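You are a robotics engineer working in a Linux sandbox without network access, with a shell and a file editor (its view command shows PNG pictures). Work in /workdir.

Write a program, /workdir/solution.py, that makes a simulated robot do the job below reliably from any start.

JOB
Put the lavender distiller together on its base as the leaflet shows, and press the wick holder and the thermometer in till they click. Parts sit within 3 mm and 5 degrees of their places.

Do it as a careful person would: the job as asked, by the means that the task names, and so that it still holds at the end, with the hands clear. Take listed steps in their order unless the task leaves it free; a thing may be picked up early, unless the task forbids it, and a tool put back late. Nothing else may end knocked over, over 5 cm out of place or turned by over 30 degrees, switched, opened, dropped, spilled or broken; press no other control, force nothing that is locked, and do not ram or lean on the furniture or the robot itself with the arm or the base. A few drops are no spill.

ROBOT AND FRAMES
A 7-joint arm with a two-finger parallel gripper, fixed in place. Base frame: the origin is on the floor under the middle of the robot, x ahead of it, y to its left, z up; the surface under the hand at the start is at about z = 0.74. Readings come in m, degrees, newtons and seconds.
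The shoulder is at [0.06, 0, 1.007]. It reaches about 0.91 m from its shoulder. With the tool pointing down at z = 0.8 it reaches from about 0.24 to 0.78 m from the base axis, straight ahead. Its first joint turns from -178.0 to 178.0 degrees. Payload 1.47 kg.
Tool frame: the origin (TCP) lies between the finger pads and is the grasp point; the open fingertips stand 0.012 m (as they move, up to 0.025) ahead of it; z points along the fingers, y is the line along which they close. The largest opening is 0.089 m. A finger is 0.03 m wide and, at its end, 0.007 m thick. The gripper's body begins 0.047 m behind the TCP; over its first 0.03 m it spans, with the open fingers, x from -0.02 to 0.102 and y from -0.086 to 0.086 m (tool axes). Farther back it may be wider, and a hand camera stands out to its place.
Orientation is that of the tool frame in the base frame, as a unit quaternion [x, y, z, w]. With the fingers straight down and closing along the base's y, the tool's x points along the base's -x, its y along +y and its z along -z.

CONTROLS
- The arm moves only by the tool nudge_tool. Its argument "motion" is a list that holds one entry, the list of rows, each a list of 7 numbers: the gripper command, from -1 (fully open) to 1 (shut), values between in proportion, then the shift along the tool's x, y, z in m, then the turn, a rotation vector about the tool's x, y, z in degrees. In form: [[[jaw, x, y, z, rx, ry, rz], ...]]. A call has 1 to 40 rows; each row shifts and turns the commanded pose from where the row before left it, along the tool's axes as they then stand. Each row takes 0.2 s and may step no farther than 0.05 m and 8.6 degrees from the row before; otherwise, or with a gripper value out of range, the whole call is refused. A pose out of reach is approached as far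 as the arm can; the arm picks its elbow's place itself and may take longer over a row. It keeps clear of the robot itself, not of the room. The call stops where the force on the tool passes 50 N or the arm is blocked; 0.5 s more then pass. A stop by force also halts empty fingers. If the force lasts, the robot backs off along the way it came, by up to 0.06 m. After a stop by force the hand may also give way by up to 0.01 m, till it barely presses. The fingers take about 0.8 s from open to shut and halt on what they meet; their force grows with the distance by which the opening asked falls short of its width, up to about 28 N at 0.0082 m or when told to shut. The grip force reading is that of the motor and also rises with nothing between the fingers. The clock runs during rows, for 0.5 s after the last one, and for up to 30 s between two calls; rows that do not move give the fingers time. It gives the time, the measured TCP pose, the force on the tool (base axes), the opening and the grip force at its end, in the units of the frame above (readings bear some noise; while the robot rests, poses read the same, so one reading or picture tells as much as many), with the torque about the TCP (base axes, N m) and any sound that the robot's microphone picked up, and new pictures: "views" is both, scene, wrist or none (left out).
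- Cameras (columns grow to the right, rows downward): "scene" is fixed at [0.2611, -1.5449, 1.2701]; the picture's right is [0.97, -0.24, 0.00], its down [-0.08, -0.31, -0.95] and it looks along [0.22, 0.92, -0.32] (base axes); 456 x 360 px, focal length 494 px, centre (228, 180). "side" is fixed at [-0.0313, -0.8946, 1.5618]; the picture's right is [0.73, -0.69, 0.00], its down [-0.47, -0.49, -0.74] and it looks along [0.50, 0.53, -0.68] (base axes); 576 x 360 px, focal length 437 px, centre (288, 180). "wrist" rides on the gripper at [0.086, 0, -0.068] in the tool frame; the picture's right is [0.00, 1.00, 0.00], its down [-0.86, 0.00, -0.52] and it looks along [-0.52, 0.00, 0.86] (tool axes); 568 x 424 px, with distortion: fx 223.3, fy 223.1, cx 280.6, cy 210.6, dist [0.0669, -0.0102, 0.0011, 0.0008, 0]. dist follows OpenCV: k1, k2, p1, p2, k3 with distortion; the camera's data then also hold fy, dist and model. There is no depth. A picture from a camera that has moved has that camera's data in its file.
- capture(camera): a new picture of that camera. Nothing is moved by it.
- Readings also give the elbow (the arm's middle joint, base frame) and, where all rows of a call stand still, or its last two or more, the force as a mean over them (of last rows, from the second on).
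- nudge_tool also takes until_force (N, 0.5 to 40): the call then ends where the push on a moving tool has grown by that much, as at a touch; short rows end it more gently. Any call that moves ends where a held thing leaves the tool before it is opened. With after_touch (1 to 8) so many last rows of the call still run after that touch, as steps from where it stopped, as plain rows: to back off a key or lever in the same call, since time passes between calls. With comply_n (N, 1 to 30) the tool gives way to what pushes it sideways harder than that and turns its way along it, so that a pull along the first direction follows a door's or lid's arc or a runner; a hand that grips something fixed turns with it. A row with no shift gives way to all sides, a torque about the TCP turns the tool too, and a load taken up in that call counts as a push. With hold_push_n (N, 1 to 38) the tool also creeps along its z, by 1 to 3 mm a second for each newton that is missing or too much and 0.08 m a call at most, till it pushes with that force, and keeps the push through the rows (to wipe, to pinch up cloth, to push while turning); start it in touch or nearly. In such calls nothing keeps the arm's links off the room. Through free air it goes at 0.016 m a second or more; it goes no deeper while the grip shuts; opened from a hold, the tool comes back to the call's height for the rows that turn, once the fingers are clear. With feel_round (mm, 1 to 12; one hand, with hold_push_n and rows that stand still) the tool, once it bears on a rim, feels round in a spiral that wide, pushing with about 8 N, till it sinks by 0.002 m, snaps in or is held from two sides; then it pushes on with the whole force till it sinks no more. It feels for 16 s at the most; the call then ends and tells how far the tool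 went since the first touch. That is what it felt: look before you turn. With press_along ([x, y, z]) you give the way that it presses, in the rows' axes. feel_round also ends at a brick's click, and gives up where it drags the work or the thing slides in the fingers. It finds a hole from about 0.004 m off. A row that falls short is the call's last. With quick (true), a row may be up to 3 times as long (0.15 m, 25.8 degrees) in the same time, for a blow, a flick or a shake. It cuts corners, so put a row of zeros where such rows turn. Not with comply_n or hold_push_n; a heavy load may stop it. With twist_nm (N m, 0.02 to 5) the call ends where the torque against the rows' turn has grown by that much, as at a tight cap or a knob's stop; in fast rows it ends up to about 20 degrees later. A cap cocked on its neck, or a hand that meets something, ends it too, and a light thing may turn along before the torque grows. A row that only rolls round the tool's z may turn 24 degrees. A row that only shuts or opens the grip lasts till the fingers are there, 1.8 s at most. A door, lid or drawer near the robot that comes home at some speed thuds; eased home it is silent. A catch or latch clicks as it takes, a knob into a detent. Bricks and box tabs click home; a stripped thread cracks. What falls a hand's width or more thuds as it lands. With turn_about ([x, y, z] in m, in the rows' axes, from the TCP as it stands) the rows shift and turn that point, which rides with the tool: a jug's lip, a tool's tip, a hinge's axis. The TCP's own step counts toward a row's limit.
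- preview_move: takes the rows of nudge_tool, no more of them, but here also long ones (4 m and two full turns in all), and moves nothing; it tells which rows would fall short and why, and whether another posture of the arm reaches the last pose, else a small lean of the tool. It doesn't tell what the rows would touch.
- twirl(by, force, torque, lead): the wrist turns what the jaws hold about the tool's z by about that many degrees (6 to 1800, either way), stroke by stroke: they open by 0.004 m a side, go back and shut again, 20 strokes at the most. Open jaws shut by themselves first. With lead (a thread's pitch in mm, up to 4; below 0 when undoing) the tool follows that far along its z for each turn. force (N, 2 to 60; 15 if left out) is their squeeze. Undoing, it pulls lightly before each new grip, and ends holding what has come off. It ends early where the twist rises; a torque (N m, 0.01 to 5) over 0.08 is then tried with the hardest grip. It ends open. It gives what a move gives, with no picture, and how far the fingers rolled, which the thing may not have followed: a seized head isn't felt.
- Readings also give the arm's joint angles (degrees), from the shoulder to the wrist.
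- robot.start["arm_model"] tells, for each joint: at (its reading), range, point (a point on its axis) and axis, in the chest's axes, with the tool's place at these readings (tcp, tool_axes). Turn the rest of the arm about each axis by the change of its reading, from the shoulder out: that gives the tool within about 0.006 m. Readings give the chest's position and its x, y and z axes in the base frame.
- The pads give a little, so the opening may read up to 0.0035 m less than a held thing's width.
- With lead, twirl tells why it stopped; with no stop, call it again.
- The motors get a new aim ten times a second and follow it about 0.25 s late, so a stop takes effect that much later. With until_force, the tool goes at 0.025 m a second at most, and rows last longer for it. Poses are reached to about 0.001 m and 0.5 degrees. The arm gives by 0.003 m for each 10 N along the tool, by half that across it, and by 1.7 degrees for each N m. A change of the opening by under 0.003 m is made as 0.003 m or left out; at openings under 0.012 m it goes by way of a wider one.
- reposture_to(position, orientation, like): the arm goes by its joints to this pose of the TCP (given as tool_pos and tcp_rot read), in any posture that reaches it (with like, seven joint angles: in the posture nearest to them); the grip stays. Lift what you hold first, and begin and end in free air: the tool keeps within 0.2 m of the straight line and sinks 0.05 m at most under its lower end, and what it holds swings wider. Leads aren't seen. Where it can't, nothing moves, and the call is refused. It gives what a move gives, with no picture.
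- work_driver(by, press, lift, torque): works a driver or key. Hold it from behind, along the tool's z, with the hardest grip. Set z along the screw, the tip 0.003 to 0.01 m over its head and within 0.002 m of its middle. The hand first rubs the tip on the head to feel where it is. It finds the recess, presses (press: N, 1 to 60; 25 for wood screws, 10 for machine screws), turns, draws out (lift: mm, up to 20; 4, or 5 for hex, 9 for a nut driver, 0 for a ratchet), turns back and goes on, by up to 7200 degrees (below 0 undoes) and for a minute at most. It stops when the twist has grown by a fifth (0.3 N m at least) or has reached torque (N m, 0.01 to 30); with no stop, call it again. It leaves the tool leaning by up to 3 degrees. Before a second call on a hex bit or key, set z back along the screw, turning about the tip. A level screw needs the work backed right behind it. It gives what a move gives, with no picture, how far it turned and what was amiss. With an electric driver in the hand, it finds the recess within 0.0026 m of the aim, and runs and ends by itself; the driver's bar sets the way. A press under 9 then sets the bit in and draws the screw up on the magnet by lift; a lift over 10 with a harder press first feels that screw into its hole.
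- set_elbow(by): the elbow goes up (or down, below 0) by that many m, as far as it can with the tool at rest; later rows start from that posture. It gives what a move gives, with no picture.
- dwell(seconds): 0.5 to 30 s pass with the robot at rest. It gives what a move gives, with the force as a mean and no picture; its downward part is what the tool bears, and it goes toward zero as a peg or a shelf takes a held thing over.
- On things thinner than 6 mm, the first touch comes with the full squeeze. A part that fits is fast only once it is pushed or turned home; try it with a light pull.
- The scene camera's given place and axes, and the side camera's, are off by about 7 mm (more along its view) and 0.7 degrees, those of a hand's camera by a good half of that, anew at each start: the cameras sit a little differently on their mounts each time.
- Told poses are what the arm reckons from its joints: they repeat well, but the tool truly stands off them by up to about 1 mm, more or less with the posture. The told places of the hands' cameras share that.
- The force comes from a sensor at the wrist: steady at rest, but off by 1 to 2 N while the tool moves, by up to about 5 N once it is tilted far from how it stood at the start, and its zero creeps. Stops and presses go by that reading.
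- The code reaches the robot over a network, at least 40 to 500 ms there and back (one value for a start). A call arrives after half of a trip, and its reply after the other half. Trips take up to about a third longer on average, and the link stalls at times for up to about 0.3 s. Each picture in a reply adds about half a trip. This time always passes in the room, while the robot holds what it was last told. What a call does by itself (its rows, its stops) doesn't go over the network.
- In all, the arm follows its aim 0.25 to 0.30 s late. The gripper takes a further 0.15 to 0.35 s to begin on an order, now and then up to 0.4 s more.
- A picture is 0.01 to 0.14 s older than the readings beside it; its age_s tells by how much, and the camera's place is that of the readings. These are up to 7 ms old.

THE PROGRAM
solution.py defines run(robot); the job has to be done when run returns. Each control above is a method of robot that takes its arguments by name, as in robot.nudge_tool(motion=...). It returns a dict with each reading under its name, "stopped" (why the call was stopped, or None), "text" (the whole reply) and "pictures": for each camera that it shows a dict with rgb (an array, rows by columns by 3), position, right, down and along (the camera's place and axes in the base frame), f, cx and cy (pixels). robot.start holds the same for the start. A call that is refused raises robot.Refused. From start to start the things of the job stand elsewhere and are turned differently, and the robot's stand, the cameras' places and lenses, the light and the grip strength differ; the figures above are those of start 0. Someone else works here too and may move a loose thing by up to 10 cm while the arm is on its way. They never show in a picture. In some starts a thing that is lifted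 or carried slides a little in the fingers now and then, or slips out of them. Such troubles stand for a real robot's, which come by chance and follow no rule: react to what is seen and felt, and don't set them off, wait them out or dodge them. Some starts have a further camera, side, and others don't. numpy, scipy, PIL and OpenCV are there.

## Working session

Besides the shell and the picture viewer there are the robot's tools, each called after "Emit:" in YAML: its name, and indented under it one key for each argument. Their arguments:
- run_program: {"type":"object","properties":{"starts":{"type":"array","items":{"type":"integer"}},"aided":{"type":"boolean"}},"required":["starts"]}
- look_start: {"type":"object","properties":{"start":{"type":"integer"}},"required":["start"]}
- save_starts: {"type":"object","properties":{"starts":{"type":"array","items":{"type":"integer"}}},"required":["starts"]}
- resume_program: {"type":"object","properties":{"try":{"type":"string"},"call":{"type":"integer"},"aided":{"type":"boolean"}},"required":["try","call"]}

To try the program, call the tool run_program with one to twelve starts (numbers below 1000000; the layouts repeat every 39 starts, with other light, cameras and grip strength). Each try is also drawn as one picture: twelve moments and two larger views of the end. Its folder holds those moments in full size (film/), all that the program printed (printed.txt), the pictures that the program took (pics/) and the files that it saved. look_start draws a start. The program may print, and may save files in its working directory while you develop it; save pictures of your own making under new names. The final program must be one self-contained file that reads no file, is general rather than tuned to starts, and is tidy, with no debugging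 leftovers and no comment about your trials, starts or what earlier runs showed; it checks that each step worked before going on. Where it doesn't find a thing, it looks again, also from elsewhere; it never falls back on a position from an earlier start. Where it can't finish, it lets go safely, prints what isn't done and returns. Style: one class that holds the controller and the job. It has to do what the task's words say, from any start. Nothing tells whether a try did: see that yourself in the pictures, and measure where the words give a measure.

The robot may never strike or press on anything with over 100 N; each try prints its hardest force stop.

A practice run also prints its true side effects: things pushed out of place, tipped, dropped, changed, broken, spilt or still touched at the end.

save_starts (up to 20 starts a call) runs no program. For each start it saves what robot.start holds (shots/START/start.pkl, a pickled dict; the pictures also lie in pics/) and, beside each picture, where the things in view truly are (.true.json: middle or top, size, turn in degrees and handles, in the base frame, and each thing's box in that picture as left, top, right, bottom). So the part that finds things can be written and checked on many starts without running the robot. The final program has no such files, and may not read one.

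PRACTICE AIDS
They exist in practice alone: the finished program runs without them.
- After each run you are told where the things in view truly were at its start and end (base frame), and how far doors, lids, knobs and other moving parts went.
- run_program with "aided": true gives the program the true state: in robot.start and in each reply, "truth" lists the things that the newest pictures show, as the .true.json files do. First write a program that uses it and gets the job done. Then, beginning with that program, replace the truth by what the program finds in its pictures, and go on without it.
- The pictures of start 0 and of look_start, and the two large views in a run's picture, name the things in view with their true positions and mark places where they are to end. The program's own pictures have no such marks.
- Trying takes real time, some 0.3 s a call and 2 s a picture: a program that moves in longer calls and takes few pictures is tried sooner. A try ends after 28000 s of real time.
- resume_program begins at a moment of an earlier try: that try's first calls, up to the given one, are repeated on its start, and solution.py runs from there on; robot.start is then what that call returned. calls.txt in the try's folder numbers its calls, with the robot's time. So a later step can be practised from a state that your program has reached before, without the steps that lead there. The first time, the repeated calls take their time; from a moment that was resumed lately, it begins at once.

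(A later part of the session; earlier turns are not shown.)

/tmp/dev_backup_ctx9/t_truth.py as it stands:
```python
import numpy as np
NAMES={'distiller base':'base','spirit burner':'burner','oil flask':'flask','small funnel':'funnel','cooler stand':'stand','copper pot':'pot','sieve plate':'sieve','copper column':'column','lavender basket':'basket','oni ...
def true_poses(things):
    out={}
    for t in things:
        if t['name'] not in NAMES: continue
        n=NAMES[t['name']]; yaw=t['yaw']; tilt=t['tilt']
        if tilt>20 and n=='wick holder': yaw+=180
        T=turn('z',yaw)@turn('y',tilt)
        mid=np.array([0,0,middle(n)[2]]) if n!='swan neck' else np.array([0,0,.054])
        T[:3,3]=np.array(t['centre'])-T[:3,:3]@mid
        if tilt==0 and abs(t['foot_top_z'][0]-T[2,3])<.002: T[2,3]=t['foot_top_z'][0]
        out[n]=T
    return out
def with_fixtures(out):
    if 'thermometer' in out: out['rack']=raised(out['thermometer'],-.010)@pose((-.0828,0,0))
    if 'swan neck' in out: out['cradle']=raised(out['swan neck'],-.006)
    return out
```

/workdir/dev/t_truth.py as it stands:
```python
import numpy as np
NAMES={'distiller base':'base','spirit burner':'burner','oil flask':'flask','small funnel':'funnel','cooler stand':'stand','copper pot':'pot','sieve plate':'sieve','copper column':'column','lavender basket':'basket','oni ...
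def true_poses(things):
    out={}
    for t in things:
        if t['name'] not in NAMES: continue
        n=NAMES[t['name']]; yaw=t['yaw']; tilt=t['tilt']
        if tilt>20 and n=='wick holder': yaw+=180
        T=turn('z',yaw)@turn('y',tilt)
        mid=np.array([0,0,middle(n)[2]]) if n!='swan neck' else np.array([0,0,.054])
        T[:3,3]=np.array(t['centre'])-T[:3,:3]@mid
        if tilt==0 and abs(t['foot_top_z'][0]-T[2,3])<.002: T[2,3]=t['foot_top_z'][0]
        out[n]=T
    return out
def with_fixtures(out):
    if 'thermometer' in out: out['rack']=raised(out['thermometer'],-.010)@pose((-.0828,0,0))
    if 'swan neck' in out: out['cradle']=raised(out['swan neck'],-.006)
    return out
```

```bash
cd /workdir/dev; export OMP_NUM_THREADS=1; cat ../runs/031_start191/notes.txt | head -120; python3 t_end.py '031_*'
```

```text
20 align base [-0.4 -1.3  3.3]
20 align base [-0.3 -1.5  4. ]
20 align base [-0.3 -1.6  4.3]
20 align base [-0.2 -1.7  4.4]
35 align base [-1.3 -2.6  3.9]
35 align base [-1.3 -2.6  3.8]
35 refine base moved [-0.2 -0.1  0.1] [0.  0.1 0. ] q 0.80 e 0.4 vs truth [-0.6  0.4 -0.6]
35 refine leaflet moved [ 1.7  2.  -0.4] [-0.1 -0.5 -0. ] q 0.81 e 2.9
35 refine rack moved [ 3.2  2.  -0.3] [-0.3  0.4 -0. ] q 0.81 e 2.4
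35 refine cradle moved [ 2.3  2.7 -0.3] [ 0.1 -0.  -0. ] q 0.75 e 0.2
35 refine pot moved [-0.9  0.6 -0.3] [-0.  -0.1 -0. ] q 0.73 e 2.4 vs truth [-0.1  0.8 -1.1]
35 refine bucket moved [-0.6  0.7  0.1] [-0.1  0.  -0. ] q 0.77 e 2.5 vs truth [-0.1  0.5 -0.4]
35 refine lid moved [-0.2  0.9 -0.2] [-0.1  0.1 -0. ] q 0.82 e 2.4 vs truth [ 0.4  0.6 -0.3]
35 refine column moved [-1.   0.6  0.3] [-0.2  0.  -0. ] q 0.67 e 2.5 vs truth [ 0.1  0.4 -0.7]
35 refine burner moved [-1.   0.3 -0.2] [ 0.  -0.1 -0. ] q 0.82 e 3.2 vs truth [-0.5  0.4 -0.8]
35 refine worm moved [-0.8  0.8 -1.7] [123.4  56.8  -0.7] q 0.65 e 3.1 vs truth [ 0.3  0.4 -1.5]
35 refine stand moved [-0.7  0.9  0.7] [-0.   0.1  0.1] q 0.89 e 2.4 vs truth [ 0.7  0.5 -1.6]
35 refine basket moved [-0.8 -0.2  0. ] [-0.   0.1 -0. ] q 0.74 e 2.6 vs truth [ 0.1 -0.1 -0.7]
35 refine swan neck moved [-0.  1.  0.] [0. 0. 0.] q 0.78 e 0.0 vs truth [-0.2  1.6 -0.2]
35 refine helmet moved [-1.   0.3 -0. ] [0.  0.1 0. ] q 0.72 e 3.0 vs truth [-0.4  0.4 -0.9]
35 refine sieve moved [-0.9 -0.1 -0.1] [0. 0. 0.] q 0.73 e 2.0 vs truth [-0.4  0.1 -0.4]
35 refine flask moved [-0.9  0.3  0. ] [-0.1  0.1  0. ] q 0.78 e 2.1 vs truth [ 0.5  0.7 -0.2]
35 refine funnel moved [ 0.1  0.4 -0.3] [-0.1 -0.1  0. ] q 0.74 e 2.2 vs truth [ 0.6  1.  -0.6]
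35 refine thermometer moved [-0.3  1.  -0.4] [-0.  0. -0.] q 0.84 e 2.9 vs truth [ 0.2  0.9 -0.6]
35 refine wick holder moved [-0.4 -0.1 -0. ] [ 0. -0.  0.] q 0.50 e 0.1 vs truth [0.7 0.9 2.5]
35 plan worm False cost 1.8 lean 3 [ 28.   6.   0. 120.   4.  53.   1.]
40 refine worm moved [-1.2 -0.3  0.2] [-7.6 -3.4  0. ] q 0.66 e 3.1 vs truth [-0.9  0.2 -1.4]
42 refine worm moved [-0.1  0.3  0.6] [ 3.   1.6 -0.2] q 0.64 e 3.2 vs truth [-0.9  0.3 -1. ]
44 width worm 52.5 of 54.2
46 load worm moved [ 0.1 -0.  -0.2] q 0.67 alt [ 0.2  0.1 -0.8] [ 0.   0.1 -0. ] q 0.70  vs truth [-0.7 -0.   0.7] tilt 90.0/90.0
49 load worm moved [ 0.2 -0.3  0.4] q 0.29 alt [ 0.4  0.1 -0.3] [-0.  -3.5 -0.1] q 0.70 SLID vs truth [-0.7  0.4 -2.6] tilt 89.0/93.0
51 sink worm [-0.   0.4 -1.2] [0.0, -0.1, 0.1] [-0.01, 0.0, 0.0]
56 refine worm moved [-0.6  0.9 -1.7] [7.9 3.9 0.1] q 0.66 e 2.9 vs truth [-0.7 -0.5 -0.8]
56 plan burner True cost 1.8 lean 0 [50. 28.  0. 88. -0. 64.  5.]
60 refine burner moved [-0.7 -0.5 -0.1] [ 0.1 -0.   0. ] q 0.79 e 3.2 vs truth [-1.1 -0.1 -0.8]
62 refine burner moved [-0.  -0.2 -0.1] [0.  0.1 0. ] q 0.76 e 3.1 vs truth [-1.2 -0.4 -0.9]
64 width burner 17.6 of 18.0
66 load burner moved [-0.   0.  -0.1] q 0.76 alt [-0.2  0.  -0.2] [ 0.  -0.7 -0. ] q 0.77  vs truth [-0.8 -1.   0.8] tilt 0.3/0.0
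68 load burner moved [ 0.1 -0.  -0.2] q 0.74 alt [-0.1 -0.  -0.3] [ 0.1 -0.5  0. ] q 0.75  vs truth [-0.7 -0.3 -0.3] tilt 0.3/0.0
68 refine base moved [-0.1  0.1  0.4] [ 0.3 -0.3 -0.2] q 0.75 e 0.4 vs truth [-0.9  0.4 -0.2]
70 sink burner [-0.2  0.4 -0.4] [0.4, 0.1, 0.0] [-0.01, 0.01, 0.0]
75 placed burner free [ 0.   0.3 -0.5] tilt 0.4 q 0.74 true [-74.7   0.9  16.1] tilt 0.0 seen [-75.5   0.3  16. ]
75 refine burner moved [ 0.4 -0.2 -0.1] [-0.1  0.1  0. ] q 0.72 e 2.3 vs truth [-0.6 -0.1 -0.2]
75 plan flask True cost 0.9 lean 0 [ 23. -23.   0. 145.  -0.  58.  -7.]
79 refine flask moved [-0.9 -0.  -0. ] [-0.  0. -0.] q 0.62 e 2.4 vs truth [-0.4  0.7 -0.2]
81 refine flask moved [ 0.2 -0.3 -0. ] [-0.1  0.2  0. ] q 0.55 e 2.2 vs truth [-0.1  0.4 -0.3]
83 width flask 17.9 of 18.0
85 load flask moved [-0.2 -0.2 -0.3] q 0.70 alt [-0.2 -0.2 -0.6] [ 0.2 -0.4  0. ] q 0.72  vs truth [-0.6 -0.4  0.5] tilt 0.7/1.0
88 load flask moved [-0.  -0.1 -0.2] q 0.69 alt [ 0.  -0.1 -0.8] [ 0.1 -0.3  0. ] q 0.70  vs truth [ 0.  -0.3  0.3] tilt 0.3/1.0
88 refine base moved [-0.  -0.3 -0.1] [-0.2 -0.1  0.2] q 0.83 e 0.3 vs truth [-1.   0.2 -0.3]
90 sink flask [0.3 0.3 0.3] [0.5, 0.2, 0.4] [-0.02, 0.05, 0.01]
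95 placed flask free [1.5 0.9 2. ] tilt 1.6 q 0.72 true [75.8  0.4 16.2] tilt 0.0 seen [74.9  0.7 16. ]
95 refine flask moved [ 0.2 -0.   0.1] [-0.2  0.2  0. ] q 0.69 e 1.0 vs truth [-0.2  0.8 -0. ]
103 identify wick holder 0.93 tilt 90 off 0; 0.78 tilt 88 off 178; 0.71 tilt 66 off 156;
103 refine wick holder moved [-0.1  0.1  0. ] [-0.1  0.1 -0.5] q 0.72 e 1.7 vs truth [-0.6  0.4 -0. ]
103 plan wick holder False cost 2.1 lean 0 [ 50.   4.   0. 124.   0.  53.  10.]
106 refine wick holder moved [ 0.2 -0.4 -0. ] [-0.   0.   0.8] q 0.59 e 1.3 vs truth [-0.5  0.1 -0.1]
108 identify wick holder 0.76 tilt 90 off 0; 0.65 tilt 89 off 179; 0.63 tilt 89 off 172;
108 refine wick holder moved [-0.1 -0.1 -0.2] [-0.1  0.1  0.1] q 0.61 e 1.0 vs truth [-0.9  0.  -0.6]
108 refine wick holder moved [-0.2 -0.1 -0.2] [ 0. -0.  0.] q 0.64 e 0.8 vs truth [-1.1 -0.1 -0.7]
110 width wick holder 17.9 of 18.0
112 load wick holder moved [-0.   0.   0.2] q 0.53 alt [-0.1  0.   0.2] [0.  1.3 0. ] q 0.49  vs truth [-0.9 -0.   1.7] tilt 90.5/90.0
114 load wick holder moved [-0.1 -0.  -0.1] q 0.54 alt [-0.   0.  -0.6] [-0.  -0.4 -0.1] q 0.56  vs truth [-1.2 -0.1  1.5] tilt 90.7/90.0
116 sink wick holder [ 0.1 -0.  -1. ] [0.3, -0.2, 0.2] [0.03, 0.04, 0.01]
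121 identify wick holder 0.58 tilt 90 off 94; 0.44 tilt 90 off 164; 0.43 tilt 0 off 90;
121 refine wick holder moved [-0.1  0.1 -0.1] [-0.1  0.2 -0.3] q 0.50 e 0.4 vs truth [-0.4 -0.  -0.4]
121 plan wick holder False cost 2.7 lean 66 [  44.   48.    0.   72.   32.  119. -150.]
126 refine wick holder moved [-0.6  0.3  0. ] [-0.1  0.2 -3.1] q 0.62 e 1.5 vs truth [-0.8 -0.3 -0.4]
128 identify wick holder 0.80 tilt 90 off 89; 0.64 tilt 67 off 95; 0.64 tilt 67 off 95;
128 refine wick holder moved [-0.   0.1 -0.2] [-0.   0.  -0.2] q 0.62 e 1.4 vs truth [-0.7  0.3 -0.9]
128 refine wick holder moved [ 0.1  0.2 -0.1] [ 0. -0.  0.] q 0.62 e 1.3 vs truth [-0.7  0.5 -1. ]
130 width wick holder 17.6 of 18.0
132 load wick holder moved [-0.1  0.1  0.2] q 0.55 alt [0.3 0.1 0.1] [-0.   0.9  0. ] q 0.56  vs truth [-0.5  0.2  1.1] tilt 90.2/90.0
137 load wick holder moved [ 0.1 -0.   0.3] q 0.51 alt [-0.3 -0.  -0.6] [-0.  -0.1  0. ] q 0.47  vs truth [ 1.7 -0.4 -0.5] tilt 0.1/3.0
139 sink wick holder [-0.2  0.5  0.3] [0.8, 0.7, 0.6] [-0.07, 0.14, -0.04]
144 identify wick holder 0.65 tilt 0 off 0; 0.44 tilt 136 off 136; 0.43 tilt 179 off 179;
144 refine wick holder moved [ 0.1 -0.4 -0.2] [-0.1 -0.   0. ] q 0.62 e -0.1 vs truth [-0.8 -0.5 -0.5]
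144 plan wick holder True cost 1.6 lean 0 [ 57.   6.   0. 121.  -0.  53.  -3.]
147 refine wick holder moved [ 0.   0.2 -0. ] [ 0. -0.  0.] q 0.71 e 1.3 vs truth [-0.8 -0.3 -0.5]
149 identify wick holder 0.76 tilt 0 off 0; 0.54 tilt 179 off 179; 0.53 tilt 179 off 179;
149 refine wick holder moved [-0.  -0.  -0.1] [-0.  0. -0.] q 0.65 e 0.7 vs truth [-0.8 -0.4 -0.7]
149 refine wick holder moved [-0.  -0.  -0.1] [-0.  0. -0.] q 0.61 e 0.5 vs truth [-0.8 -0.4 -0.7]
151 width wick holder 17.6 of 18.0
153 load wick holder moved [-0.2  0.1  0.1] q 0.50 alt [-0.   0.  -0.9] [-0.  -0.1  0. ] q 0.48  vs truth [-0.3 -0.1  0.7] tilt 0.2/1.0
155 load wick holder moved [-0.2  0.  -0. ] q 0.62 alt [-0.   0.  -0.5] [ 0.  0. -0.] q 0.61  vs truth [ 0.  -0.5  1.2] tilt 0.3/1.0
155 refine base moved [ 0.1  0.3 -0. ] [ 0.2  0.1 -0. ] q 0.71 e 0.4 vs truth [-0.8  0.4 -0.3]
155 refine burner moved [ 0.   0.  -0.1] [ 0.  -0.1 -0. ] q 0.80 e 3.3 vs truth [-0.6 -0.1 -0.3]
157 sink wick holder [ 0.3 -0.1  0.7] [0.1, 0.0, 0.5] [-0.02, 0.03, 0.0]
158 press wick holder 10 [ 0.3 -0.2  0. ]  z 0.8119 [-0.3, -0.1, 1.1] true z [[0.778, 0.801], [0.75, 0.802]]
165 sink None [0.2 0.3 1.5] [-0.3, -0.1, 0.4] [-0.03, -0.01, 0.02]
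166 press None 26 [ 0.4 -0.2  0. ] snap z 0.8193 [-0.5, -0.8, 2.5] true z [[0.777, 0.8], [0.75, 0.802]]
169 placed wick holder free [-0.1 -0.1 -0.1] tilt 0.6 q 0.71 true [-74.8  -0.3  37.2] tilt 0.0 seen [-74.9   0.6  37. ]
169 refine wick holder moved [-0.4  0.   0. ] [-0.  0. -0.] q 0.71 e 0.9 vs truth [ 0.2  0.5 -0.2]
177 identify funnel 1.10 tilt 0 off 0; 0.61 tilt 55 off 55; 0.59 tilt 55 off 55;
177 refine funnel moved [ 0.  -0.   0.2] [ 0. -0. -0.] q 0.84 e 2.2 vs truth [ 0.2  0.5 -0. ]
177 plan funnel True cost 1.3 lean 0 [  2.  11.   0. 114.  -0.  55.  17.]
180 refine funnel moved [0.3 0.  0.1] [0. 0. 0.] q 0.83 e 2.0 vs truth [0.6 0.5 0.1]
182 refine funnel moved [ 0.  -0.4 -0.1] [-0.  0. -0.] q 0.77 e 1.7 vs truth [ 0.6  0.1 -0. ]
184 width funnel 31.2 of 34.0
186 load funnel moved [ 0.1  0.  -0. ] q 0.56 alt [-0.   0.  -0.1] [-0.  -0.1 -0. ] q 0.52  vs truth [ 0.6 -0.3  0. ] tilt 0.2/0.0
188 load funnel moved [-0.   0.   0.1] q 0.65 alt [-0.1  0.  -0. ] [-0.  -0.1 -0. ] q 0.65  vs truth [ 0.3 -0.5 -0.2] tilt 0.4/0.0
188 refine base moved [-0.2  0.   0. ] [-0.1 -0.   0.1] q 0.80 e 0.3 vs truth [-1.   0.5 -0.3]
188 refine flask moved [-0.1  0.2 -0. ] [-0.1  0.1 -0. ] q 0.85 e 1.0 vs truth [-0.2  1.  -0.1]
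190 sink funnel [0.6 0.7 0.1] [0.4, 0.4, 0.3] [-0.06, 0.03, 0.0]
195 placed funnel free [0.5 0.8 0.4] tilt 0.7 q 0.71 true [75.3  1.1 60.3] tilt 0.0 seen [75.   1.5 60. ]
195 refine funnel moved [-0.3 -0.1  0.2] [0.  0.1 0. ] q 0.71 e 1.6 vs truth [-0.3  0.4 -0.1]
195 plan pot True cost 0.8 lean 0 [60. 38.  0. 65. -0. 77. -0.]
198 refine pot moved [-0.7 -0.1  0.5] [-0.1  0.2  0. ] q 0.71 e 2.7 vs truth [-0.6  0.7 -0.6]
200 refine pot moved [0.2 0.  0.5] [-0.1  0.2 -0. ] q 0.70 e 2.8 vs truth [-0.2  0.8 -0.2]
202 width pot 55.7 of 55.2
204 load pot moved [-0.1 -0.  -0.1] q 0.74 alt [-0.2  0.  -0.2] [ 0. -0. -0.] q 0.74  vs truth [ 0.7 -0.6  0.4] tilt 0.2/0.0
206 load pot moved [-0.  -0.1 -0. ] q 0.73 alt [ 0.  -0.1 -0.1] [ 0.1  0.  -0. ] q 0.73  vs truth [ 0.2 -0.7 -0.3] tilt 0.2/0.0
206 refine base moved [ 0.2  0.4 -0.1] [ 0.1  0.1 -0. ] q 0.67 e 0.1 vs truth [-0.8  0.7 -0.4]
208 sink pot [-0.2  0.1  0.2] [0.1, 0.6, -2.2] [-0.04, 0.0, -0.01]
212 placed pot free [ 0.1 -0.2  0.4] tilt 0.3 q 0.69 true [-74.6  -0.4  66.2] tilt 0.0 seen [-75.1   0.1  66. ]
212 refine pot moved [-0.  -0.3  0.3] [-0.2  0.3  0. ] q 0.68 e 2.8 vs truth [0.1 0.2 0.1]
212 plan stand True cost 1.1 lean 23 [  5.  52.   0.  46. -12.  60.  29.]
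217 refine stand moved [-0.9 -0.1  0.2] [-0.  -0.   0.4] q 0.88 e 2.9 vs truth [-0.1  0.5 -1.4]
219 refine stand moved [-0.3 -0.3  0.5] [-0.1  0.1 -0.3] q 0.74 e 3.2 vs truth [-0.3  0.2 -0.9]
221 width stand 17.3 of 17.9
              burne flask wick  funne   pot stand sieve bucke colum  worm baske   lid helme swan  therm
031_start157    1.0   1.3   1.0   1.3   0.1   1.3   0.1   0.9   1.0   1.9   1.5   0.9   1.5   2.2   1.3 tilt 1 dz 0 swan yaw 1.0
031_start178    0.6   0.6   0.6   0.6   1.2   1.9   0.6   1.1   1.2   1.6   1.6   1.6   0.6   0.0   1.7 tilt 1 dz 0 swan yaw -1.0
031_start179    0.0   1.4   0.0   1.4   0.0   0.0   1.4   1.0   0.0   1.4   1.0   1.4   1.0   1.0   0.5 tilt 1 dz 0 swan yaw 0.0
031_start182    1.0   1.0   1.0   1.0   1.0   1.0   0.0   0.0   1.0   1.0   1.4   0.0   2.0   1.4   1.4 tilt 1 dz 0 swan yaw -1.0
031_start184    0.6   1.4   0.6   2.0   0.9   0.6   1.6   0.6   0.9   0.6   0.5   1.4   0.9   1.0   0.6 tilt 0 dz 0 swan yaw 0.0
031_start189    1.0   0.6   1.0   0.6   0.6   1.1   1.2   1.1   0.6   1.1   1.1   1.1   1.1   2.2   1.5 tilt 1 dz 0 swan yaw 0.0
031_start191    1.0   0.0   1.0   1.0   1.0   0.0   2.0   0.0   1.4   0.0   1.0   1.0   1.4   1.0   1.0 tilt 0 dz 0 swan yaw 1.0
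031_start192    0.2   0.2   0.2   0.9   2.0   1.9   1.2   0.9   1.2   0.9   1.2   0.9   1.2   0.0   0.8 tilt 1 dz 0 swan yaw 1.0
031_start227    0.6   0.6   0.6   0.9   0.5   0.6   0.6   0.9   0.6   0.6   0.9   0.9   0.6   0.0   0.5 tilt 0 dz 0 swan yaw 1.0
031_start229    0.7   0.3   0.7   0.3   0.7   1.3   0.7   1.6   2.0   1.6   1.7   1.6   2.0   1.4   2.1 tilt 1 dz 0 swan yaw 0.0
rms base        0.7   0.9   0.7   1.1   1.0   1.2   1.1   0.9   1.1   1.2   1.2   1.2   1.3   1.3   1.3
max base        1.0   1.4   1.0   2.0   2.0   1.9   2.0   1.6   2.0   1.9   1.7   1.6   2.0   2.2   2.1
rms parent      0.7   0.9   0.0   0.6   1.0   1.2   0.9   0.8   0.8   0.8   1.0   0.7   0.8   0.9   1.0
max parent      1.0   1.4   0.0   1.0   2.0   1.9   1.4   1.0   1.4   1.4   1.4   1.4   1.0   1.4   1.7
mean outward   -0.1  -0.0  -0.1  -0.2  -0.5  -0.4  -0.2  -0.4  -0.5  -0.2  -0.1  -0.3  -0.4  -0.3  -0.8
mean left      -0.1   0.4  -0.1   0.6  -0.2   0.2  -0.1   0.1  -0.4   0.3  -0.4   0.1  -0.3  -0.1  -0.0
```

```bash
cd /workdir/dev; cat build.sh; wc -l p*.py
```

```text
#!/bin/bash
# build.sh [dbg [DROP-dict [SALT]] | final]
cd /workdir/dev
case $1 in
 dbg) D=${2:-'{}'}; cat p1_geo.py p2_job.py p3_arm.py p4_see.py p5_find.py p6_do.py t_truth.py dbg.py | sed "s/^DROP = {}; SALT = 0/DROP = $D; SALT = ${3:-0}/" > ../solution.py;;
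 *) cat p1_geo.py p2_job.py p3_arm.py p4_see.py p5_find.py p6_do.py | grep -v '^ *self\.note(' > ../solution.py;;
esac
python3 -m py_compile ../solution.py && wc -l ../solution.py
   451 p1_geo.py
   245 p2_job.py
   338 p3_arm.py
   208 p4_see.py
   294 p5_find.py
   390 p6_do.py
  1926 total
```

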